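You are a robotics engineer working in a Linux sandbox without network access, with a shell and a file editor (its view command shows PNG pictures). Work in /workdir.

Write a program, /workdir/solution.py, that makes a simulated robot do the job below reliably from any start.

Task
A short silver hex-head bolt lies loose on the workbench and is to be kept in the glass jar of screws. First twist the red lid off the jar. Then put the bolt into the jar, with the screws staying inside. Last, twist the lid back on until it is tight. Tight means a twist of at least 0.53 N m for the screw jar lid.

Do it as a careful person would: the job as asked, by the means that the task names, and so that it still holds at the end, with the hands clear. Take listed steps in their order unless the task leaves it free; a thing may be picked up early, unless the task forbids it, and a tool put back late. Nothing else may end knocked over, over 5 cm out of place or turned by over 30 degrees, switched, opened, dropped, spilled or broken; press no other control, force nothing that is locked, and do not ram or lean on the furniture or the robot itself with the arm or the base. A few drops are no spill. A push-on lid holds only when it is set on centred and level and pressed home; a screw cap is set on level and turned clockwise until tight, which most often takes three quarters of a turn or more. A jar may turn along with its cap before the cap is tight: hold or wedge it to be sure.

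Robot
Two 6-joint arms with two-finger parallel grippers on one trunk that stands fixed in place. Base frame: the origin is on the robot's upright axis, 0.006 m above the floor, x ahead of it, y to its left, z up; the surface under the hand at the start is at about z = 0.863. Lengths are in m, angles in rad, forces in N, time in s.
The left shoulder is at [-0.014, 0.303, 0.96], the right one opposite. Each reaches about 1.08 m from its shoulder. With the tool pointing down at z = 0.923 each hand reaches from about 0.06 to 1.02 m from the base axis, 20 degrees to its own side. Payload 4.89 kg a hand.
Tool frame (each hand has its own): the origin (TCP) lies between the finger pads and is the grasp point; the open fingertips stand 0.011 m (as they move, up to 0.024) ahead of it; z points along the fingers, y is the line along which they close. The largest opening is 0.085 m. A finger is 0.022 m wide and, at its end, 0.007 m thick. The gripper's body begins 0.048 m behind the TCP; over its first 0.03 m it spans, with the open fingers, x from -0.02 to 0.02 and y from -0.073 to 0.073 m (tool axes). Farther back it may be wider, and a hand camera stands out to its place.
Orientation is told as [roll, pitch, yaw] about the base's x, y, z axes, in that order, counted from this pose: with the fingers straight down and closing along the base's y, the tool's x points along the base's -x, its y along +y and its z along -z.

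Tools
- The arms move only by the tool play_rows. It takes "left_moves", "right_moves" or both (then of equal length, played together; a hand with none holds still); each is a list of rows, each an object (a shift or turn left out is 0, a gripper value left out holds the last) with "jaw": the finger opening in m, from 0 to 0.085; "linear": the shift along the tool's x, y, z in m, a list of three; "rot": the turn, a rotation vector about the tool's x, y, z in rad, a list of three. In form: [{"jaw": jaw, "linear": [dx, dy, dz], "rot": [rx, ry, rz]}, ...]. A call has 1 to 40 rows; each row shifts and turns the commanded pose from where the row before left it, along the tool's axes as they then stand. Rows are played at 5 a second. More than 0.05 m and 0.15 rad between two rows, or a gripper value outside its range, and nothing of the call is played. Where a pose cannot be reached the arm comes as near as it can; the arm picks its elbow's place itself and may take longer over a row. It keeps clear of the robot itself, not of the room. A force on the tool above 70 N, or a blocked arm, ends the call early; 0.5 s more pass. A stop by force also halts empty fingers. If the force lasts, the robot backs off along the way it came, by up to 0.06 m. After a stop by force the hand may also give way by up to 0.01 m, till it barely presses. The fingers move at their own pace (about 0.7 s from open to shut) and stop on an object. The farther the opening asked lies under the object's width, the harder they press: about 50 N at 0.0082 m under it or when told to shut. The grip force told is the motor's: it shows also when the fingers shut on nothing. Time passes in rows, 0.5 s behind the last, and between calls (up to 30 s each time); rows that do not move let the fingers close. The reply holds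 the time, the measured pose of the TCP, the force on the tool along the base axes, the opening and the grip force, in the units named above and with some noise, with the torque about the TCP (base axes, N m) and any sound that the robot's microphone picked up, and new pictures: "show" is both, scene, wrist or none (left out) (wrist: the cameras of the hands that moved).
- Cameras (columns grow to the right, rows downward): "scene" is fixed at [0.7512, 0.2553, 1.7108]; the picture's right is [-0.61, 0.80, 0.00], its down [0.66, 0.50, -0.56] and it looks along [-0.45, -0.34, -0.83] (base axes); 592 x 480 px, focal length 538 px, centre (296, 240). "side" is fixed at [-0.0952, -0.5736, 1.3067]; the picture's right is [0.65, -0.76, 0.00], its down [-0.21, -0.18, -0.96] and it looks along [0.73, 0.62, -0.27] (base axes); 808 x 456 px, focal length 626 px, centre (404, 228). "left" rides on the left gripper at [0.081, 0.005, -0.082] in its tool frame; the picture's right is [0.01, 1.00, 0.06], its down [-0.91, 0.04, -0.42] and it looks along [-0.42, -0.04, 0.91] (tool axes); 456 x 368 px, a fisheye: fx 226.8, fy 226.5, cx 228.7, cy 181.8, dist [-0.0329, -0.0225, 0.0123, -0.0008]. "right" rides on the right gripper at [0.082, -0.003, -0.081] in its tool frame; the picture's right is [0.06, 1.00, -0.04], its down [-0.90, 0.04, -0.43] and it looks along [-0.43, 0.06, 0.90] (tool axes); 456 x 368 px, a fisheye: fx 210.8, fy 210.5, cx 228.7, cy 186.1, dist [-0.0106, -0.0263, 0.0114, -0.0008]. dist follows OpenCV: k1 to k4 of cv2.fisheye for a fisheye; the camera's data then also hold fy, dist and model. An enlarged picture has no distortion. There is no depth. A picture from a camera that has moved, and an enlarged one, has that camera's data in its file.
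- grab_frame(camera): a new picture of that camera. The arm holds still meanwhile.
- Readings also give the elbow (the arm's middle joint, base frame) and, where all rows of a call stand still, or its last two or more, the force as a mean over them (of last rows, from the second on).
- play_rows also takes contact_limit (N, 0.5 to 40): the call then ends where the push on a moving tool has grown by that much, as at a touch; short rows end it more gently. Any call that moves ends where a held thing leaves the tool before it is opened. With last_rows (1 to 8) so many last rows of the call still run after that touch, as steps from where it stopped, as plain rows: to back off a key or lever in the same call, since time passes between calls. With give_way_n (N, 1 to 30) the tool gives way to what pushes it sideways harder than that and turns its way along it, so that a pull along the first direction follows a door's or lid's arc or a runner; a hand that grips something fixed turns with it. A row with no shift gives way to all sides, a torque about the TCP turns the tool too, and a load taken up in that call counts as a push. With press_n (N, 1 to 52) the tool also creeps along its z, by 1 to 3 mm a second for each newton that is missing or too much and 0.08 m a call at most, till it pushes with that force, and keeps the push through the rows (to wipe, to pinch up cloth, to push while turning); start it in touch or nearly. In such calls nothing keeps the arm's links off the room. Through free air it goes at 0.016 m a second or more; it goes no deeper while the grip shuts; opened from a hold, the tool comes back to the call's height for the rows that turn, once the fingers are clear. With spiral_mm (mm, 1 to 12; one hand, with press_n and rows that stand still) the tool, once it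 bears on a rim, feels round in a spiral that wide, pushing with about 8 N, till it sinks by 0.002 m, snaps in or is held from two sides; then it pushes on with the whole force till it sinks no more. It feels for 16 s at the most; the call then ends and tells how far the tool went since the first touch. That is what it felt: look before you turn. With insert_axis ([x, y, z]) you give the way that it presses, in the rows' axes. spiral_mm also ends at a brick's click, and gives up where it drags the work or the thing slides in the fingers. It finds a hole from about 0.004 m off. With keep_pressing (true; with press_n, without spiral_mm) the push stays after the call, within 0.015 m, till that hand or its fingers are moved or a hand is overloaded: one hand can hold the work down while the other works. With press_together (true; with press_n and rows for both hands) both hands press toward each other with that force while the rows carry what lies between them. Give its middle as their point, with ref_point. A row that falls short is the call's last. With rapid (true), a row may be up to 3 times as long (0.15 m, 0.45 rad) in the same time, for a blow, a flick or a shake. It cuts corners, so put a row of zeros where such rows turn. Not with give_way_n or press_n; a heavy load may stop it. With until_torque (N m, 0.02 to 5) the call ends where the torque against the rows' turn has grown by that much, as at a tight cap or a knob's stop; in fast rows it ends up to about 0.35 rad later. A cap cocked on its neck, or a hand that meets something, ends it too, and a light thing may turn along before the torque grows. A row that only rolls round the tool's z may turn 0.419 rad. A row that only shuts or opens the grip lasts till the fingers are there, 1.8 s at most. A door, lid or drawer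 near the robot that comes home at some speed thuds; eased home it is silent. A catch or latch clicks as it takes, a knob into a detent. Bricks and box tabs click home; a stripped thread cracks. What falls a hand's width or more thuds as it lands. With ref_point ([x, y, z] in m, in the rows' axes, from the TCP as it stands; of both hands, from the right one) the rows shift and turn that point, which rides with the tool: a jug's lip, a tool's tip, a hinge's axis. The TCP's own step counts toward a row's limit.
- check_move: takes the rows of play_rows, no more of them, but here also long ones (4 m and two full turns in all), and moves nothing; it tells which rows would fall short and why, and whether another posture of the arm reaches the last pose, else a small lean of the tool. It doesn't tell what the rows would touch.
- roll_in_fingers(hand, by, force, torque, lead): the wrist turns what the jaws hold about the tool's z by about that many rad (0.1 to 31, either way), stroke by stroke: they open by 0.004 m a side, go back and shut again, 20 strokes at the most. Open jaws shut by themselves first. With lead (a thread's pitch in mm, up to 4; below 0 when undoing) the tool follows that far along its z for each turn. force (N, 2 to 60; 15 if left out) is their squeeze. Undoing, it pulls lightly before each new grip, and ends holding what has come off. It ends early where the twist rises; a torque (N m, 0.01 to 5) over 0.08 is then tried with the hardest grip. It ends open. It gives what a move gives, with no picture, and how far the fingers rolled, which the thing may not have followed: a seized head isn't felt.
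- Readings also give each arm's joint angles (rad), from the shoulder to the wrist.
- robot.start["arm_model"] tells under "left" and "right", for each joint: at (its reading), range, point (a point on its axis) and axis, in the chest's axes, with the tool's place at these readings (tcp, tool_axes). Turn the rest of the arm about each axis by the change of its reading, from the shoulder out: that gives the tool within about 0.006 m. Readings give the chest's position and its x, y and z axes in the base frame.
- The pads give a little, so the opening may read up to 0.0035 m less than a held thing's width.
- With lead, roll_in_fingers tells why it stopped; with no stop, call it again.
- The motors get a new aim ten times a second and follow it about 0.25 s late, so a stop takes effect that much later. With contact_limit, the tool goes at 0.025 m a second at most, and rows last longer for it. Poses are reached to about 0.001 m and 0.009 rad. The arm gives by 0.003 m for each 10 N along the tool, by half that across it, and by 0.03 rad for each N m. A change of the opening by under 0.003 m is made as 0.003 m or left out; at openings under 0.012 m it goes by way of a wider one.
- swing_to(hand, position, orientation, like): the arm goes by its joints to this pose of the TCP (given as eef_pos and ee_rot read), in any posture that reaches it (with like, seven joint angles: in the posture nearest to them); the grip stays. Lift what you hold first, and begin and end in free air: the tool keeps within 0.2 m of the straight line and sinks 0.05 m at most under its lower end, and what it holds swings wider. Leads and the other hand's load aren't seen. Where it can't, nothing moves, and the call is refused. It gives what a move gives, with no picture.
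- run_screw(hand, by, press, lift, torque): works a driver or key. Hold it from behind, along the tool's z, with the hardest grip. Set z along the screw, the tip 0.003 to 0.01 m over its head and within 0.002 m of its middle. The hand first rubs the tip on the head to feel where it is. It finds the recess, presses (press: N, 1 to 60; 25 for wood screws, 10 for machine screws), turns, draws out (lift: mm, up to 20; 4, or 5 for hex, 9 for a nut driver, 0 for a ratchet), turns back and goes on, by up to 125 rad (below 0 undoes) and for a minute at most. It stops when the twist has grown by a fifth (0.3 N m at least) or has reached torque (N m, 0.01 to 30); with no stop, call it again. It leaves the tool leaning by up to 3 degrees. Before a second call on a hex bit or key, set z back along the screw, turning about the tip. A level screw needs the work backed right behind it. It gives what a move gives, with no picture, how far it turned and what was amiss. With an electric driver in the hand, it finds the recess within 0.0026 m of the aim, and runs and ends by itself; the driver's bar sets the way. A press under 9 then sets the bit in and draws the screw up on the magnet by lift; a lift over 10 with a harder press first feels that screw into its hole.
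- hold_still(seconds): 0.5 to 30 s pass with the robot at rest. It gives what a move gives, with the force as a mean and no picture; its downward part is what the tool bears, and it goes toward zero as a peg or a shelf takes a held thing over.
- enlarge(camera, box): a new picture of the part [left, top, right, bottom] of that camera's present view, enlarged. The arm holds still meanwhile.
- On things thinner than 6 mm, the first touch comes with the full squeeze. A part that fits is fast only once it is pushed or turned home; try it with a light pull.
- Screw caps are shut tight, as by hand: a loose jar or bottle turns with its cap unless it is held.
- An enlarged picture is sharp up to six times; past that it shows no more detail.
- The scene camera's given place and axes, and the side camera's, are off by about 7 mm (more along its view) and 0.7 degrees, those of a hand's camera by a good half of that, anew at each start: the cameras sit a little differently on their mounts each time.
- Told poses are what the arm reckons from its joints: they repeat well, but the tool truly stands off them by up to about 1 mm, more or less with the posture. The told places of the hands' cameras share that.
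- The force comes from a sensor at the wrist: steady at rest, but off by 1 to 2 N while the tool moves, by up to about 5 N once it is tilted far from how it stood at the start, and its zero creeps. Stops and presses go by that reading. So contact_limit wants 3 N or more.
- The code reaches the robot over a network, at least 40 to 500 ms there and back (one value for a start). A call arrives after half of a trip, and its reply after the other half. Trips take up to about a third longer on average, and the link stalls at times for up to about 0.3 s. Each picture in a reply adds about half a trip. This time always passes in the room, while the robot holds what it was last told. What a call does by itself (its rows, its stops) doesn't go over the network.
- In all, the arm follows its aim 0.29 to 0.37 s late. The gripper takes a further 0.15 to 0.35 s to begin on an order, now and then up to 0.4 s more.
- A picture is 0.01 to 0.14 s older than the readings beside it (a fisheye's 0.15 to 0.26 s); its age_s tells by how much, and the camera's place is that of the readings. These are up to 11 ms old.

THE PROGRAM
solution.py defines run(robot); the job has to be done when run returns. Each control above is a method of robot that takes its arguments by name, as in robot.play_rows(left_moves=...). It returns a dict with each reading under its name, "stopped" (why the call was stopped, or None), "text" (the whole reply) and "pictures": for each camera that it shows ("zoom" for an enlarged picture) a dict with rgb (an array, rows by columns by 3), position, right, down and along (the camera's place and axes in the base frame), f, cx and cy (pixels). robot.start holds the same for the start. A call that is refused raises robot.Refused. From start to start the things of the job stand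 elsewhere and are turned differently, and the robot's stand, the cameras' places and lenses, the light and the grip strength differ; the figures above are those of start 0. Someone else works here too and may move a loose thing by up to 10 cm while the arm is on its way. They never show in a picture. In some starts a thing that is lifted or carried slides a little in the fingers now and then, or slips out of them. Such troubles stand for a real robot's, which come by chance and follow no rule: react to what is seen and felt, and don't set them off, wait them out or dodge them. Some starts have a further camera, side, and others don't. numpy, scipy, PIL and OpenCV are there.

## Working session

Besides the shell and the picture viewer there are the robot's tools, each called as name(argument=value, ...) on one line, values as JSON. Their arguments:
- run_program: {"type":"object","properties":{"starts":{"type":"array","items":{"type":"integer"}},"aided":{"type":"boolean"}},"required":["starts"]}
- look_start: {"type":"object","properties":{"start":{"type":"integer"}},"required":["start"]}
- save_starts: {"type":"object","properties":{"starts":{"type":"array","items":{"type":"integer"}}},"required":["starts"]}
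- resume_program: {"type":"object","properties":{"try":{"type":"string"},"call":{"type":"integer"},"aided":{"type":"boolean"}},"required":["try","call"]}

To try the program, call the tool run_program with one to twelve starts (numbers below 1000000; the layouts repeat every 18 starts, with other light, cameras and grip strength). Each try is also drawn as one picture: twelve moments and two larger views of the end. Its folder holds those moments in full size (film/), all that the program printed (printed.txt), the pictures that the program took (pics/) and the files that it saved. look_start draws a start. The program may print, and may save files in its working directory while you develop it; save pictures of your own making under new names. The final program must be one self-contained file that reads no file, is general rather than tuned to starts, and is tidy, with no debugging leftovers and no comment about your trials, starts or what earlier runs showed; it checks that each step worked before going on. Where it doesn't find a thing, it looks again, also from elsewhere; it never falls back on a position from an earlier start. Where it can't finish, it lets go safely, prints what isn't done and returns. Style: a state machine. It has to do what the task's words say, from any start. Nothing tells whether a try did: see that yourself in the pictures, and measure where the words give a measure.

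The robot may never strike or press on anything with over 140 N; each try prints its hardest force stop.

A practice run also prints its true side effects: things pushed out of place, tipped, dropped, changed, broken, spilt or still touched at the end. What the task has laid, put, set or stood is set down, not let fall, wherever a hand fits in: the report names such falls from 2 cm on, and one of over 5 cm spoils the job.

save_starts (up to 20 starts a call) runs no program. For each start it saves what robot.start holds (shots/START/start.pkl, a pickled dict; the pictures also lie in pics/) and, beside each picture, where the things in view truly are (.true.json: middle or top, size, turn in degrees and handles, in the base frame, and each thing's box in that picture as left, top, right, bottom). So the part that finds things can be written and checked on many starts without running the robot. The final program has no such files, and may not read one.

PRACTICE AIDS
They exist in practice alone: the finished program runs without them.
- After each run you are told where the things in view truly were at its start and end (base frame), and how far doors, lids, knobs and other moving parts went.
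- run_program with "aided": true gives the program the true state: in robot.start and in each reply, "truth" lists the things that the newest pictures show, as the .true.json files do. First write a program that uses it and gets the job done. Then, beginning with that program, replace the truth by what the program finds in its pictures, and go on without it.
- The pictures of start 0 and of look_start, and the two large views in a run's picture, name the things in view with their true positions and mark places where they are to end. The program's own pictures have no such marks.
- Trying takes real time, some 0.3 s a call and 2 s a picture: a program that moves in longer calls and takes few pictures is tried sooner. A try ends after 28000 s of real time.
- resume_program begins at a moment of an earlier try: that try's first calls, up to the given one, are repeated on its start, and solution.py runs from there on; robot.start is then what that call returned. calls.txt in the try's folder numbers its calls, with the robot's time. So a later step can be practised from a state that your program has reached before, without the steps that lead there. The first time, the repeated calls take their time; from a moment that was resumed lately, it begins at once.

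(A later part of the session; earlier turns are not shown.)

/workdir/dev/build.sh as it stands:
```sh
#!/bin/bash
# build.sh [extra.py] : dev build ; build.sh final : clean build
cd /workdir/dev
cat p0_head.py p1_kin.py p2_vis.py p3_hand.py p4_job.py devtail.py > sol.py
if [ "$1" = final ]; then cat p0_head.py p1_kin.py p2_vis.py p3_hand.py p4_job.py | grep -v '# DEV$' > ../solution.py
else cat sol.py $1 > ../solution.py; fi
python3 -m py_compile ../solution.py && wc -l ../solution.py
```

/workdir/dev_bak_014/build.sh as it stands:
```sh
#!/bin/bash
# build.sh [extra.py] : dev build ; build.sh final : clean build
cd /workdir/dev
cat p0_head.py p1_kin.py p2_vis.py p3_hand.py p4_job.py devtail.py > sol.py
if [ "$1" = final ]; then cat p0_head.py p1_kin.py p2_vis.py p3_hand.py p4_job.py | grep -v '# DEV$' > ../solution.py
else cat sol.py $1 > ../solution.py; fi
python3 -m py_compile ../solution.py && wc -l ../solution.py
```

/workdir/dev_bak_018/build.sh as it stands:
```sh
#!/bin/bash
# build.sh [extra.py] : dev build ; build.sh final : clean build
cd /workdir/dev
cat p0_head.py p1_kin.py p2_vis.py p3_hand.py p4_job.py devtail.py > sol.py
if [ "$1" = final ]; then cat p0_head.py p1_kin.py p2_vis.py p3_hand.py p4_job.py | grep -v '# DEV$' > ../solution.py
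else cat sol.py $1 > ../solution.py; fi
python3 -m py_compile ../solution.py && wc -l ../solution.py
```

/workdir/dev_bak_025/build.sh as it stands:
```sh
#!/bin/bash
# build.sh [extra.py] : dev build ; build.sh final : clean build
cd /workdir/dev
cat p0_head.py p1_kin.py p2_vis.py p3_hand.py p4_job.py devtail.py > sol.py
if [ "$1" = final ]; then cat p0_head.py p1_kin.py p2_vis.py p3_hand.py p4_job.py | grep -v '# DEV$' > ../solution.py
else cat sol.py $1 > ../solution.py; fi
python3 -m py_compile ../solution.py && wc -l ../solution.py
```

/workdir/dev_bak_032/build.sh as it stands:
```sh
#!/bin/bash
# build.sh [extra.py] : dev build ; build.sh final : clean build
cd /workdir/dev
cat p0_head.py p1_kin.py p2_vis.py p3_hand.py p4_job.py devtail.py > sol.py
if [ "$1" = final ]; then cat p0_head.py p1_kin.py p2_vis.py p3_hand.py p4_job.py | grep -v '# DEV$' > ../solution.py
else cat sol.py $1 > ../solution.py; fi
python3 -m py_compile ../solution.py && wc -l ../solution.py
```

```bash
cd /workdir && ./lg 42 153 | cut -c1-220 | head -120
```

```text
STATE survey #0 t=0 bolt[.415,.299,.869]y176t0 lid[.595,-.142,.955]y152t0
boltfit .6628 .6571 .3632 .0724
boltfit .5749 .8916 .6301 .1237
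boltfit .4967 1.0000 .5118 .0895
boltfit .5107 .9353 .5734 .0822
boltfit .8689 .0000 .6451 .0349
survey [ .5859 -.1446 .868 ] [.4089 .2978 .873 3.094 ] left .4040 [.995 .0998]
STATE measure_jar #9 t=6.9 bolt[.415,.299,.869]y176t0 lid[.595,-.142,.955]y152t0
measured fit_circle [ .5954 -.1408 .97 ]
measured fit_circle [ .5928 -.1412 .97 ]
measured fit_circle [ .5951 -.1438 .97 ]
calibrated [ .5945 -.142 -.0016 -.0009] [ .0002 .0002 . -.0003 -.0002 .0001]
bench .8608
STATE hold_jar #22 t=32.1 bolt[.415,.299,.869]y176t0 lid[.595,-.142,.955]y152t0
bearing .3500 [ .141 -.225 . 2.194 .347 -1.358 -.014]
side [ .6014 -.1397 .9628] [.0004 .0002 .0073]
slide [-.0103 .0282 . ]
STATE unscrew #33 t=53.9 bolt[.415,.299,.869]y176t0 lid[.584,-.114,.955]y152t0
measured fit_circle [ .5873 -.1101 .9628]
measured fit_circle [ .5793 -.1119 .9628]
measured fit_circle [ .5836 -.1188 .9628]
calibrated [ .5839 -.1138 -.0048 .0015] [-. -.0001 -. . . . ]
STATE park_lid #50 t=95.3 bolt[.415,.299,.869]y176t0 lid[.584,-.114,.984]y113t0
!FAULT drop at [-.01 .145 .18 ]
 !EXTRA #52 {'heard': 'thud'} None
STATE recover #52 t=100.1 bolt[.415,.299,.869]y176t0 lid[.555,.024,.869]y124t0
STATE seek_lid #54 t=104.7 bolt[.415,.299,.869]y176t0 lid[.555,.024,.869]y124t0
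measured fit_circle [ .5838 -.1136 .9698]
STATE look_into_jar #59 t=106.7 bolt[.415,.299,.869]y176t0 lid[.555,.024,.869]y124t0
measured fit_circle [ .5839 -.1139 .9458]
STATE locate_bolt #62 t=110.2 bolt[.415,.299,.869]y176t0 lid[.555,.024,.869]y124t0
boltfit .8771 .0000 .7242 .0362
measured fit_bolt [.4165 .3008 .8658 3.0507]
STATE relay_bolt #65 t=114.2 bolt[.415,.299,.869]y176t0 lid[.555,.024,.869]y124t0
pinch [. . .0001] .0100 -1.0000
STATE locate_bolt #75 t=137.6 bolt[.487,.288,.869]y-165t0 lid[.555,.024,.869]y124t0
boltfit .8134 .0000 .6419 .0333
measured fit_bolt [ .4881 .2889 .8658 -2.8874]
STATE take_bolt #78 t=143.6 bolt[.487,.288,.869]y-165t0 lid[.555,.024,.869]y124t0
pinch [. . .0003] .0100 -.6600
STATE insert_bolt #84 t=156.5 bolt[.486,.293,.894]y-166t0 lid[.555,.024,.869]y124t0
release .0880
STATE look_into_jar #96 t=179.3 bolt[.576,-.115,.89]y162t22 lid[.555,.024,.869]y124t0
measured fit_circle [ .5838 -.1138 .9458]
added 1.0296
STATE take_lid #99 t=186.9 bolt[.576,-.115,.89]y162t22 lid[.555,.024,.869]y124t0
measured fit_circle [.5552 .0244 .8758]
rim .0050
inhand [-.0011 .0002 .0059 .0192] .8315
STATE look_into_jar #109 t=200.4 bolt[.576,-.115,.89]y162t22 lid[.554,.028,.894]y124t0
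measured fit_circle [ .5838 -.1137 .9458]
added 1.0026
STATE seat_lid #113 t=205.1 bolt[.576,-.115,.89]y163t23 lid[.638,-.055,1.053]y46t0
!FAULT drop at [.012 .013 .164]
STATE recover #115 t=209.4 bolt[.576,-.115,.89]y163t23 lid[.611,.045,.869]y-108t180
STATE seek_lid #117 t=214.0 bolt[.576,-.115,.89]y163t23 lid[.611,.045,.869]y-108t180
measured fit_circle [ .5837 -.1133 .9698]
STATE look_into_jar #122 t=215.8 bolt[.576,-.115,.89]y163t23 lid[.611,.045,.869]y-108t180
measured fit_circle [ .584 -.1137 .9458]
added 1.0237
STATE take_lid #125 t=219.2 bolt[.576,-.115,.89]y163t23 lid[.611,.045,.869]y-108t180
measured fit_circle [.6114 .0454 .8758]
rim .6643
inhand [-.0016 .0005 .007 .0216] .7624
STATE park_lid #135 t=232.6 bolt[.576,-.115,.89]y163t22 lid[.611,.049,.894]y-108t180
STATE look_into_jar #139 t=242.9 bolt[.576,-.115,.89]y163t22 lid[.504,.032,.869]y-108t180
measured fit_circle [ .584 -.1137 .9458]
added .9966
STATE take_lid #142 t=246.5 bolt[.576,-.115,.89]y163t22 lid[.504,.032,.869]y-108t180
measured fit_circle [.5042 .0323 .8758]
rim .6416
STATE turn_lid_over #146 t=250.2 bolt[.576,-.115,.89]y163t22 lid[.504,.032,.869]y-108t180
STATE look_into_jar #159 t=279.7 bolt[.576,-.115,.89]y164t23 lid[.54,.048,.87]y-103t179
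measured fit_circle [ .584 -.1137 .9458]
added 1.0637
STATE take_lid #163 t=283.8 bolt[.576,-.115,.89]y164t23 lid[.54,.048,.87]y-103t179
measured fit_circle [.5404 .0483 .8758]
measured fit_circle [.5396 .0481 .8758]
rim .6703
inhand [-.0014 .0002 .0059 .026 ] .8077
STATE park_lid #175 t=297.5 bolt[.575,-.116,.89]y164t26 lid[.538,.052,.894]y-103t180
STATE look_into_jar #179 t=307.6 bolt[.575,-.116,.89]y164t26 lid[.504,.032,.869]y-103t180
measured fit_circle [ .5837 -.1138 .9458]
added 1.0690
STATE take_lid #182 t=311.2 bolt[.575,-.116,.889]y163t28 lid[.504,.032,.869]y-103t180
measured fit_circle [.504 .0318 .8758]
rim .6417
STATE turn_lid_over #185 t=313.7 bolt[.575,-.116,.889]y164t27 lid[.504,.032,.869]y-103t180
STATE look_into_jar #198 t=342.9 bolt[.575,-.116,.889]y163t29 lid[.53,.048,.869]y-72t180
measured fit_circle [ .5839 -.1136 .9458]
added 1.0874
STATE take_lid #202 t=347.0 bolt[.575,-.116,.889]y163t28 lid[.53,.048,.869]y-72t180
measured fit_circle [.5307 .0487 .8758]
measured fit_circle [.5303 .0484 .8758]
rim .6720
STATE turn_lid_over #208 t=351.0 bolt[.575,-.116,.889]y163t30 lid[.53,.048,.869]y-72t180
STATE look_into_jar #221 t=379.5 bolt[.575,-.116,.889]y164t32 lid[.554,.07,.869]y-53t180
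measured fit_circle [ .5838 -.1136 .9458]
added 1.1164
STATE take_lid #225 t=383.4 bolt[.575,-.116,.889]y164t32 lid[.554,.07,.869]y-53t180
measured fit_circle [.5547 .0707 .8758]
measured fit_circle [.5543 .0705 .8758]
rim .6770
STATE turn_lid_over #232 t=388.6 bolt[.575,-.116,.889]y164t31 lid[.554,.07,.869]y-53t180
STATE look_into_jar #248 t=426.4 bolt[.575,-.116,.889]y164t30 lid[.553,.07,.869]y-44t0
measured fit_circle [ .5837 -.1137 .9458]
added 1.1747
STATE take_lid #252 t=430.1 bolt[.575,-.117,.889]y164t42 lid[.553,.07,.869]y-44t0
measured fit_circle [.5525 .0704 .8758]
rim .0056
inhand [-.001 .0005 .0059 .0156] .8315
STATE look_into_jar #261 t=442.6 bolt[.575,-.117,.889]y164t42 lid[.552,.074,.894]y-44t0
measured fit_circle [ .584 -.1135 .9458]
added 1.1501
STATE seat_lid #264 t=446.7 bolt[.575,-.117,.889]y164t43 lid[.637,-.055,1.054]y-144t1
inhand [-.0008 .0002 .0025 -.0167] .8289
slid [ .0002 -.0002 -.0034 -.0323]
seat .0033
STATE tighten #271 t=458.4 bolt[.575,-.118,.888]y163t46 lid[.584,-.114,.958]y-74t0
twist 1.0900 6 5.0300 [. .51 .42 .61 .86 1.09]
```

```bash
cd /workdir/dev && ./build.sh final && wc -l /workdir/solution.py && sed -n 1,520p /workdir/solution.py
```

```text
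1572 ../solution.py
1572 /workdir/solution.py
"""Put the loose hex bolt into the jar of screws and screw the lid back on tight.

One hand, the holder, grips the jar from the side. The other, the worker, twists the lid off and
sets it down, takes the bolt so that it hangs head down, lowers it into the jar, and twists the
lid back on.
Lengths are in m, angles in rad, forces in N; places are in the base frame.
"""
import math
from collections import Counter

import cv2
import numpy as np
from scipy.ndimage import map_coordinates, maximum_filter1d
from scipy.optimize import least_squares, minimize
from scipy.spatial.distance import cdist
from scipy.spatial.transform import Rotation

# Nominal sizes of the things; heights count from the bench top.
BENCH_Z = 0.868
JAR_RADIUS, RING_TOP, SCREWS_TOP = 0.036, 0.085, 0.035
LID_TOP, LID_RADIUS, LID_HEIGHT = 0.102, 0.0305, 0.015
BOLT_LENGTH, SHANK, HEAD, HEAD_LENGTH = 0.047, 0.010, 0.017, 0.007
THREAD_LEAD = 0.004 / (2 * math.pi)
TIGHT, TIGHTEN_TO = 0.53, 1.0

# How the things are taken.
HOLD_HEIGHT, HOLD_DIP, HOLD_STANDOFF, JAR_SHUT = 0.059, 0.05, 0.07, 0.05
LID_GRIP, LID_OPEN, LID_SHUT = 0.009, 0.076, 0.05
BOLT_GRIP, BOLT_LEAN, PLAY = 0.020, 0.85, 0.016
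FINGERTIP, FINGER_HALF_WIDTH = 0.024, 0.011
LOOK_HEIGHT = 0.12

# The part of the bench that is searched, and a neutral colour for its wood.
AREA_MIDDLE, AREA_HALF = np.array([0.58, 0.0]), np.array([0.30, 0.62])
WOOD = np.array([200.0, 165.0, 130.0])

UP = np.array([0.0, 0.0, 1.0])
DOWN = np.diag([-1.0, 1.0, -1.0])


class Stuck(Exception):
    """The job can't be carried on."""


class Slipped(Exception):
    """What the worker carried has left its fingers."""


# ---------------------------------------------------------------- geometry

def unit(v):
    return np.asarray(v, float) / np.linalg.norm(v)


def wrap(a):
    return (a + math.pi) % (2 * math.pi) - math.pi


def heading(a):
    return np.array([math.cos(a), math.sin(a), 0.0])


def at_height(p, z):
    return np.array([p[0], p[1], z])


def apart(a, b):
    """Distance as seen from above."""
    return np.linalg.norm(np.asarray(a)[..., :2] - np.asarray(b)[..., :2], axis=-1)


def turn(vector):
    """Rotation matrix of a rotation vector."""
    return cv2.Rodrigues(np.asarray(vector, float))[0]


def turn_between(a, b):
    """Rotation vector, in the axes of a, that turns a into b."""
    return Rotation.from_matrix(a.T @ b).as_rotvec()


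def tool_axes(yaw, lean=0.0):
    """Fingers down, camera opposite to the heading yaw; the wrist then leans over toward that heading."""
    return turn(UP * yaw) @ turn([0, lean, 0]) @ DOWN


def fingertip(opening):
    """How far the fingertips stand ahead of the TCP; they swing back as they open."""
    return FINGERTIP - 0.013 * ((opening - 0.01) / 0.075) ** 2


def gap_between(a, b):
    """Least distance between two sets of balls, each ball given as x, y, z, radius."""
    return np.min(cdist(a[:, :3], b[:, :3]) - a[:, 3:] - b[:, 3])


def stands(bolt):
    """A bolt is given as x, y, z and the heading from head to tip, which is nan if it stands on its head."""
    return math.isnan(bolt[3])


def bolt_balls(bolt):
    steps = np.outer([0.0, 0.018, 0.036], UP) if stands(bolt) else np.outer([-0.018, 0.0, 0.018], heading(bolt[3]))
    return np.c_[bolt[:3] + steps, [0.009, 0.006, 0.006]]


def lid_balls(top):
    radius = LID_HEIGHT / 2
    return np.array([[*(top - UP * radius + (LID_RADIUS - radius) * heading(a)), radius] for a in np.arange(12) * math.pi / 6])


class Kinematics:
    """Closed-form kinematics of one arm, from the robot's own arm model."""

    def __init__(self, model, chest, chest_axes):
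        axes = np.array(chest_axes, float).T
        self.at = np.array(model["at"], float)
        self.range = np.array(model["range"], float)
        self.point = np.array(model["point"]) @ axes.T + chest
        self.axis = np.array(model["axis"]) @ axes.T
        self.tcp = axes @ model["tcp"] + chest
        self.tool = axes @ np.array(model["tool_axes"]).T
        p, a = self.point, self.axis
        self.across = unit(a[1] * [1, 1, 0])
        self.out = np.cross(self.across, UP)
        self.upper = self.in_plane(p[3] - p[1])
        self.fore = self.in_plane(p[4] - p[3])
        self.offset = (p[5] - p[0]) @ self.across
        self.link = (p[6] - p[5]) @ a[5]
        self.length = (self.tcp - p[5]) @ self.tool[:, 2]

    def in_plane(self, v):
        return complex(v @ self.out, v[2])

    def forward(self, q):
        """Points on the joint axes, the TCP and the tool axes at these readings."""
        R, t, points = np.eye(3), np.zeros(3), []
        for p, a, d in zip(self.point, self.axis, np.asarray(q) - self.at):
            points.append(R @ p + t)
            step = turn(a * d)
            R, t = R @ step, t + R @ (p - step @ p)
        return np.array(points), R @ self.tcp + t, R @ self.tool

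    def inverse(self, position, R, flip=1):
        """Readings for a pose with the elbow up, or None; flip picks one of the two wrist postures."""
        a = self.axis
        wrist = position - self.length * R[:, 2] - self.point[0]
        radius = math.hypot(wrist[0], wrist[1])
        if radius < abs(self.offset) + 0.02:
            return None
        pan = math.atan2(wrist[1], wrist[0]) - math.asin(self.offset / radius) - math.atan2(self.out[1], self.out[0])
        back = turn(-UP * pan)
        wrist, R = back @ wrist, back @ R
        link = np.cross(self.across, R[:, 2])
        if np.linalg.norm(link) < 1e-3:
            return None
        link = unit(link) * flip * np.sign(np.cross(self.across, self.tool[:, 2]) @ a[5])
        goal = self.in_plane(wrist - self.link * link)
        bend = (abs(goal) ** 2 - abs(self.upper) ** 2 - abs(self.fore) ** 2) / (2 * abs(self.upper) * abs(self.fore))
        if abs(bend) > 1:
            return None
        elbow = math.acos(bend) + np.angle(self.fore / self.upper)
        shoulder = np.angle((self.upper + self.fore * np.exp(-1j * elbow)) / goal)
        pitch = np.angle(self.in_plane(a[5]) / self.in_plane(link))
        R = turn(-self.across * pitch) @ R
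        swing = math.atan2(np.cross(self.tool[:, 2], R[:, 2]) @ a[5], self.tool[:, 2] @ R[:, 2])
        R = turn(-a[5] * swing) @ R
        roll = math.atan2(np.cross(self.tool[:, 0], R[:, 0]) @ a[6], self.tool[:, 0] @ R[:, 0])
        sign = np.sign(a @ self.across)
        q = self.at + [pan * np.sign(a[0][2]), shoulder, 0, elbow * sign[3], (pitch - shoulder - elbow) * sign[4], swing, roll]
        middle = self.range.mean(1)
        q = middle + wrap(q - middle)
        return q if np.all((q >= self.range[:, 0] - 1e-9) & (q <= self.range[:, 1] + 1e-9)) else None


# ---------------------------------------------------------------- seeing

class View:
    """A picture with its camera."""

    def __init__(self, name, data, correction=0.0):
        self.name, self.rgb = name, np.asarray(data["rgb"], np.uint8)
        self.correction = correction
        self.position = np.array(data["position"], float) + correction
        self.axes = np.array([data["right"], data["down"], data["along"]], float)
        self.focal = np.array([data["f"], data.get("fy", data["f"])], float)
        self.centre = np.array([data["cx"], data["cy"]], float)
        self.fisheye = [*data["dist"][::-1], 1.0] if data.get("model") == "fisheye" else None
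        self.size = np.array(self.rgb.shape[1::-1])

    def project(self, points):
        d = (np.asarray(points, float) - self.position) @ self.axes.T
        if self.fisheye is None:
            scale = 1 / np.maximum(d[..., 2], 1e-3)
        else:
            r = np.maximum(np.hypot(d[..., 0], d[..., 1]), 1e-9)
            angle = np.arctan2(r, d[..., 2])
            scale = angle * np.polyval(self.fisheye, np.minimum(angle, 1.5) ** 2) / r
        return self.centre + self.focal * d[..., :2] * scale[..., None]

    def rays(self, pixels):
        d = (np.asarray(pixels, float) - self.centre) / self.focal
        if self.fisheye is not None:
            angle = r = np.maximum(np.linalg.norm(d, axis=-1, keepdims=True), 1e-9)
            for _ in range(8):
                angle = r / np.polyval(self.fisheye, angle ** 2)
            d = d * np.tan(np.minimum(angle, 1.55)) / r
        d = np.concatenate([d, np.ones_like(d[..., :1])], -1) @ self.axes
        return d / np.linalg.norm(d, axis=-1, keepdims=True)

    def on_plane(self, pixels, z):
        d = self.rays(pixels)
        return self.position + d * (z - self.position[2]) / np.minimum(d[..., 2:], -1e-3)

    def shows(self, pixels, margin=2):
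        inside = np.all((pixels >= margin) & (pixels <= self.size - 1 - margin), -1)
        if self.fisheye is not None:
            inside &= np.linalg.norm(pixels - self.centre, axis=-1) < self.size[0] / 2 - 8 - margin
        return inside

    def plan(self, middle, half, cell):
        """The level plane through middle as a map (rows along x, columns along y): colours, what is seen, places."""
        nx, ny = np.broadcast_to(np.round(np.asarray(half) / cell).astype(int), 2)
        i, j = np.mgrid[-nx:nx + 1, -ny:ny + 1]
        places = middle + cell * np.dstack([i, j, 0 * i])
        pixels = self.project(places).astype(np.float32)
        rgb = cv2.remap(self.rgb, pixels[..., 0], pixels[..., 1], cv2.INTER_LINEAR, borderMode=cv2.BORDER_REPLICATE)
        return rgb, self.shows(pixels), places


def blur(image, sigma):
    return cv2.GaussianBlur(image.astype(np.float32), (0, 0), sigma)


def disc(radius):
    r = int(round(radius))
    return cv2.getStructuringElement(cv2.MORPH_ELLIPSE, (2 * r + 1, 2 * r + 1))


def wood_colour(view):
    """The usual colour of the bench in this picture."""
    u, v = np.mgrid[4:view.size[0]:8, 4:view.size[1]:8].reshape(2, -1)
    colours = view.rgb[v, u].astype(float) + 1
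    near = np.all(np.abs(view.on_plane(np.c_[u, v], BENCH_Z)[:, :2] - AREA_MIDDLE) < 0.7 * AREA_HALF, axis=1)
    plain = (colours @ [1, -2, 1] < 0.2 * colours[:, 0]) & (colours[:, 1] > 0.6 * np.percentile(colours[:, 1], 80))
    return np.median(colours[plain & near if np.sum(plain & near) > 50 else plain], axis=0) if plain.any() else WOOD


def redness(rgb, wood):
    """Near 0 on wood and grey things, up to about 0.8 on the lid, whatever the colour of the light."""
    balanced = blur(rgb, 0.9) * (WOOD / wood)
    return ((balanced @ [1, -2, 1]) / (balanced[..., 0] + 25)).astype(np.float32)


def lid_outline(top, axes=np.eye(3)):
    """Points on the lid's upper and lower edge; the third of the axes points up through it."""
    angles = np.arange(120) * math.pi / 60
    edge = top + LID_RADIUS * (np.outer(np.cos(angles), axes[:, 0]) + np.outer(np.sin(angles), axes[:, 1]))
    return np.vstack([edge, edge - LID_HEIGHT * axes[:, 2]])


def lid_shape(view, top):
    """The pixels that the level lid would cover."""
    hull = cv2.convexHull(view.project(lid_outline(top)).round().astype(np.int32))
    return cv2.fillConvexPoly(np.zeros(view.rgb.shape[:2], np.uint8), hull, 1) > 0


def lid_sightings(view, z):
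    """Red patches of the lid's size and shape, as (weight, place of the top), if that is at height z."""
    red, found = redness(view.rgb, wood_colour(view)), []
    for level in (0.07, 0.12, 0.2, 0.35):
        mask = cv2.morphologyEx((red > level).astype(np.uint8), cv2.MORPH_OPEN, disc(2))
        count, labels, stats, centres = cv2.connectedComponentsWithStats(mask)
        for k in np.flatnonzero(stats[1:, cv2.CC_STAT_AREA] > 80) + 1:
            top = at_height(view.on_plane(centres[k], z - LID_HEIGHT / 2), z)
            if np.any(np.abs(top[:2] - AREA_MIDDLE) > AREA_HALF):
                continue
            shape, patch = lid_shape(view, top), labels == k
            overlap = np.sum(patch & shape) / np.sum(patch | shape)
            if overlap > 0.5:
                found.append((overlap ** 4 * min(1.0, np.percentile(red[patch], 85) / 0.3), top))
    return [s for s in found if not any(t[0] > s[0] and np.linalg.norm(t[1] - s[1]) < 0.04 for t in found)]


def find_lid(views, z):
    """Roughly where the top of the red lid is, given its likely height; None if no picture shows it."""
    sightings = [s for view in views for s in lid_sightings(view, z)]
    groups = [[s for s in sightings if np.linalg.norm(s[1] - top) < 0.05] for _, top in sightings]
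    best = max(groups, key=lambda group: sum(s[0] for s in group), default=[])
    if sum(s[0] for s in best) < 0.15:
        return None
    return np.average([s[1] for s in best], axis=0, weights=[s[0] for s in best])


def fit_circle(view, rough):
    """Middle of the red lid, or of the red ring on the jar's neck, seen from straight above; None if absent."""
    wood, cell = wood_colour(view), 0.001
    rgb, seen, places = view.plan(rough, 0.07, cell)
    red = np.clip(redness(rgb, wood), 0, 0.3) * seen
    distance = np.hypot(*np.mgrid[-42:43, -42:43]) * cell
    best = (-1.0, None, None)
    for radius in LID_RADIUS * np.arange(0.88, 1.13, 0.03):
        inner, outer = (np.float32(abs(distance - radius - shift) < 0.0012) for shift in (-0.0014, 0.003))
        score = cv2.filter2D(red.astype(np.float32), -1, inner / inner.sum() - outer / outer.sum(), borderType=cv2.BORDER_CONSTANT)
        if score.max() > best[0]:
            best = (score.max(), places.reshape(-1, 3)[np.argmax(score)], radius)
    _, middle, radius = best
    spokes = np.array([heading(a) for a in np.arange(90) * 2 * math.pi / 90])
    radii = radius + np.arange(-0.003, 0.003, 0.0001)
    pixels = view.project(middle + spokes[:, None] * radii[:, None])
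    profiles = map_coordinates(redness(view.rgb, wood), [pixels[..., 1], pixels[..., 0]], order=1, mode="nearest")
    drop = profiles[:, :-8] - profiles[:, 8:]
    edge = (middle + spokes * radii[4 + np.argmax(drop, axis=1), None])[drop.max(axis=1) > 0.03]
    if len(edge) < 50:
        return None
    fit = least_squares(lambda c: apart(edge, c) - c[2], [*middle[:2], radius], loss="cauchy", f_scale=0.0003, x_scale=0.001)
    return at_height(fit.x, rough[2]) if np.sum(abs(fit.fun) < 0.0006) >= 50 else None


def lid_is_upturned(view, top):
    """Seen from straight above, the open side of the lid shows a dark ring inside a light rim."""
    spokes = np.array([heading(a) for a in np.arange(60) * math.pi / 30])
    pixels = view.project(top + spokes[:, None] * LID_RADIUS * np.linspace(0.7, 1.05, 36)[:, None])
    light = map_coordinates(np.log(blur(view.rgb[..., 0], 0.7) + 12), [pixels[..., 1], pixels[..., 0]], order=1, mode="nearest").mean(0)
    return np.max(light - np.minimum.accumulate(light)) > 0.2


def lid_from_the_side(view, expected):
    """Where the lid is, by the bearings of its two sides in a level view; None if it isn't about there."""
    mask = cv2.morphologyEx(np.uint8(redness(view.rgb, wood_colour(view)) > 0.3), cv2.MORPH_OPEN, disc(3))
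    labels = cv2.connectedComponents(mask)[1]
    there = labels[lid_shape(view, expected)]
    if np.count_nonzero(there) <= 0.15 * len(there):
        return None
    rays = view.rays(np.argwhere(labels == np.argmax(np.bincount(there[there > 0])))[:, ::-1])
    right, left = np.percentile(np.arctan2(rays[:, 1], rays[:, 0]), [0.2, 99.8])
    return at_height(view.position + heading((left + right) / 2) * LID_RADIUS / math.sin((left - right) / 2), expected[2])


def lid_in_fingers(view, p, R):
    """The gripped lid's top in the tool's axes and its tilt about the tool's y, by its outline; None if that is hidden."""
    red = redness(view.rgb, WOOD)
    pixel = np.linalg.norm(view.position - p) / view.focal[0]
    mask = cv2.morphologyEx(np.uint8(red > 0.55 * np.percentile(red, 88)), cv2.MORPH_OPEN, disc(0.007 / pixel))
    contours = cv2.findContours(mask, cv2.RETR_EXTERNAL, cv2.CHAIN_APPROX_NONE)[0]
    if not contours:
        return None
    rough = max(contours, key=cv2.contourArea)[::4, 0]
    spokes = rough[:, None] + (rough - rough.mean(0))[:, None] * np.linspace(-0.1, 0.1, 61)[:, None]
    drops = -np.gradient(map_coordinates(red, [spokes[..., 1], spokes[..., 0]], order=3, mode="nearest"), axis=1)
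    ways = np.array([heading(a)[:2] for a in np.arange(120) * math.pi / 60]).T
    extents = spokes[np.arange(len(rough)), np.argmax(drops, axis=1)] @ ways

    def misses(v):
        outline = lid_outline(p + R @ v[:3], R @ turn([0, v[3], 0]) @ DOWN)
        return np.max(extents - np.max(view.project(outline) @ ways, axis=0), axis=1) * pixel

    pose = [0, 0, LID_GRIP, 0]
    for scale in (0.003, 0.001, 0.0003):
        pose = least_squares(misses, pose, loss="cauchy", f_scale=scale, x_scale=[0.001, 0.001, 0.001, 0.03]).x
    return pose if np.mean(abs(misses(pose)) < 0.0006) > 0.6 else None


def bar(length, width, angle, cell, size, shift=(0.0, 0.0)):
    """A soft-edged rectangle about the middle of a small map."""
    i, j = np.mgrid[-size:size + 1, -size:size + 1] * cell - np.reshape(shift[:2], (2, 1, 1))
    along, across = i * math.cos(angle) + j * math.sin(angle), j * math.cos(angle) - i * math.sin(angle)
    return (np.clip((length / 2 - abs(along)) / cell + 0.5, 0, 1) * np.clip((width / 2 - abs(across)) / cell + 0.5, 0, 1)).astype(np.float32)


def plan_without_lid(view, middle, half, cell):
    """Like View.plan, with everything red painted over in the colour of the bench."""
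    rgb, seen, places = view.plan(middle, half, cell)
    wood = wood_colour(view)
    rgb[cv2.dilate(np.uint8(redness(rgb, wood) > 0.25), disc(0.0012 / cell)) > 0] = np.minimum(wood, 255)
    return rgb, seen, places


def steel_map(rgb, cell):
    """How much greyer than the wood round it each cell of a map is, and how much it differs at all."""
    wood = cv2.medianBlur(rgb, int(0.06 / cell) | 1)
    change = np.log((blur(rgb, 0.7) + 12) / (wood + 12.0))
    greyer = change[..., 2] - change[..., 0]
    return greyer.astype(np.float32), np.abs(change.mean(-1)).astype(np.float32)


def bolt_candidates(views, bench, possible, count=6):
    """Of the possible places, those that show something like a small grey bar on plain wood, the likeliest first."""
    cell, total = 0.002, 0.0
    for view in views:
        rgb, seen, places = plan_without_lid(view, at_height(AREA_MIDDLE, bench + SHANK / 2), AREA_HALF, cell)
        greyer, shade = steel_map(rgb, cell)
        odd = np.minimum(np.maximum(greyer, 0) + 0.35 * shade, 0.35)
        busy = np.minimum(np.abs(greyer) + 0.35 * shade, 0.35)
        score = 0.0
        for angle in np.arange(12) * math.pi / 12:
            inner = bar(BOLT_LENGTH - 0.004, SHANK, angle, cell, 24)
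            around = bar(BOLT_LENGTH + 0.036, 0.046, angle, cell, 24) - bar(BOLT_LENGTH + 0.016, 0.026, angle, cell, 24)
            score = np.maximum(score, cv2.filter2D(odd, -1, inner / inner.sum()) - 2 * cv2.filter2D(busy, -1, around / around.sum()))
        total = total + blur(cv2.dilate(score * seen, disc(0.010 / cell)), 0.004 / cell)
    total, found = total * possible(places), []
    for _ in range(count):
        k = np.unravel_index(np.argmax(total), total.shape)
        found.append(places[k])
        total[np.linalg.norm(places - places[k], axis=-1) < 0.04] = 0
    return found


def thread_stripes(view, bolt):
    """The contrast of the fine, even stripes that a thread makes along the shank."""
    along, step = heading(bolt[3]), 0.0002
    lines = bolt[:3] + np.outer(np.arange(-0.014, 0.016, step), along) + np.arange(-3, 4)[:, None, None] * 0.001 * np.cross(UP, along)
    pixels = view.project(lines)
    light = map_coordinates(np.log(view.rgb.mean(-1) + 12), [pixels[..., 1], pixels[..., 0]], order=1, mode="nearest")
    taper = np.hanning(light.shape[1])
    spectrum = abs(np.fft.rfft((light - light.mean(1, keepdims=True)) * taper, 512)).mean(0) / taper.sum()
    per_mm = np.fft.rfftfreq(512, step * 1000)
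    band = spectrum[(per_mm > 0.28) & (per_mm < 0.62)]
    return band.max() - 2 * np.median(band)


def match_bolt(view, rough):
    """The best match for the bolt near a place, lying or standing: how alike it is, up to about 1, and the bolt."""
    cell, size = 0.0008, 42
    fine, _, _ = plan_without_lid(view, rough, 0.072, cell / 2)
    rgb, seen, places = plan_without_lid(view, rough, 0.072, cell)
    greyer, shade = steel_map(rgb, cell)
    light = np.log(fine.mean(-1) + 12)
    glitter = blur(abs(blur(light, 0.7) - blur(light, 2.5)), 1.5)[::2, ::2]
    steel = np.float32(np.clip((greyer + 0.15 * shade + glitter) / 0.25, 0, 1) * seen)

    def likeness(part, outline, angle, shift=np.zeros(2)):
        length, width, head = outline
        at_head = shift - heading(angle)[:2] * (length - head) / 2
        shape = np.maximum(bar(length, width, angle, cell, size, shift), bar(head, HEAD, angle, cell, size, at_head))
        window = bar(length + 0.014, HEAD + 0.009, angle, cell, size, shift)
        shape = (shape - shape.sum() / window.sum()) * window
        match, total, squares = (cv2.matchTemplate(a, k, cv2.TM_CCORR) for a, k in ((part, shape), (part, window), (part ** 2, window)))
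        return match / np.linalg.norm(shape) / np.sqrt(np.maximum(squares - total ** 2 / window.sum(), 0) + 0.01 * window.sum())

    def best(outline, angles):
        scores = np.array([likeness(steel, outline, angle) for angle in angles])
        n, i, j = np.unravel_index(np.argmax(scores), scores.shape)
        part = steel[i:i + 2 * size + 1, j:j + 2 * size + 1]
        fit = minimize(lambda v: -likeness(part, outline, angles[n] + 0.06 * v[2], v[:2] * cell).item(), np.zeros(3),
                       method="Nelder-Mead", options={"initial_simplex": np.eye(4, 3), "xatol": 0.05, "fatol": 1e-3})
        return -fit.fun, np.array([*(places[i + size, j + size, :2] + fit.x[:2] * cell), rough[2], wrap(angles[n] + 0.06 * fit.x[2])])

    lying = best((BOLT_LENGTH, SHANK, HEAD_LENGTH), np.arange(48) * math.pi / 24)
    foot, height = lying[1][:2], view.position[2] - rough[2]
    nearer = height / (height - BOLT_LENGTH + SHANK / 2)
    for _ in range(3):
        slant = (foot - view.position[:2]) * (nearer - 1)
        length = min(np.linalg.norm(slant) + HEAD, BOLT_LENGTH)
        score, middle = best((length, SHANK * nearer ** 0.7, HEAD - 0.002), [math.atan2(slant[1], slant[0])])
        foot = middle[:2] - slant / 2
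    smooth = 1 - np.clip(thread_stripes(view, lying[1]) / 0.008, 0, 1)
    around = np.log(rgb[abs(apart(places, middle) - 0.04) < 0.008] + 12.0)
    mottled = np.std(around[:, 0] - around[:, 2])
    standing = np.array([*foot, rough[2], math.nan])
    return max((lying[0] + 0.08 - 0.2 * smooth, lying[1]), (score - 0.06 - 0.8 * mottled, standing), key=lambda m: m[0])


def fit_bolt(view, rough):
    likeness, bolt = match_bolt(view, rough)
    return bolt if likeness >= 0.66 else None


def jar_contents(view, ring):
    """A map of the open jar that is dark over the thin screws and light over anything broad."""
    cell = 0.0004
    light = np.log(view.plan(ring - UP * (RING_TOP - SCREWS_TOP), 0.034, cell)[0].mean(-1) + 12)
    inside = np.hypot(*np.indices(light.shape) - len(light) // 2) * cell < 0.031
    broad = cv2.erode(blur(light, 1.5), disc(0.002 / cell))
    return (broad - np.median(broad[inside])) * inside


def bolt_was_added(before, after):
    """Whether a broad bar now lies where only screws could be seen before."""
    bars = [bar(0.024, 0.004, angle, 0.0004, 32) for angle in np.arange(18) * math.pi / 18]
    lighter = max(cv2.filter2D(after - before, -1, b / b.sum()).max() for b in bars)
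    return lighter > 0.35


class BenchMap:
    """Where the bench top is, and how far each place on it is from the things that lie about."""

    CELL = 0.004
    MIDDLE, HALF = np.array([0.56, 0.0]), np.array([0.36, 0.64])

    def __init__(self, views, bench, jar, bolt):
        middle, steps, plain = at_height(self.MIDDLE, bench), [], []
        for view in views:
            rgb, seen, places = view.plan(middle, self.HALF, self.CELL)
            shade = np.log(blur(rgb, 1.0) + 20)
            steps.append((np.linalg.norm(np.gradient(shade, axis=0), axis=-1), seen))
            plain.append(seen & self.bare(rgb, wood_colour(view)))
        self.places = places[..., :2]
        self.inward, self.edge = self.front_edge(steps, [jar[:2], bolt[:2]])
        beyond = self.depth(self.places) < 0.025
        own = (np.linalg.norm(self.places - jar[:2], axis=-1) < 0.052) | (np.linalg.norm(self.places - bolt[:2], axis=-1) < 0.04)
        free = np.any([cv2.morphologyEx((p | beyond | own).astype(np.uint8), cv2.MORPH_OPEN, disc(0.036 / self.CELL)) for p in plain], axis=0)
        self.gap = cv2.distanceTransform(cv2.medianBlur(free.astype(np.uint8), 5), cv2.DIST_L2, 5) * self.CELL

    @staticmethod
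    def bare(rgb, wood):
        """Cells of the bench's colour with no outline in them; scratches and soft stains don't count."""
        change = np.log((cv2.medianBlur(rgb, 5) + 20.0) / (wood + 20))
        slope = np.linalg.norm(np.gradient(blur(change, 0.8), axis=(0, 1)), axis=(0, -1))
        return (slope < 0.075) & (np.abs(change[..., 0] - change[..., 2]) < 0.25) & (change.mean(-1) > -0.55)

    def front_edge(self, steps, on_bench):
        """The long straight outline in front of things known to be on the bench: its inward normal and offset."""
        best = (-1.0, None, None)
        offsets, along = np.arange(0.24, 0.66, self.CELL), np.arange(-0.45, 0.45, 0.01)
        for angle in np.arange(-0.45, 0.45, 0.01):
            inward = heading(angle)[:2]
            i, j = self.index(offsets[:, None, None] * inward + along[:, None] * [-inward[1], inward[0]])
            score = 0.0
            for step, seen in steps:
```

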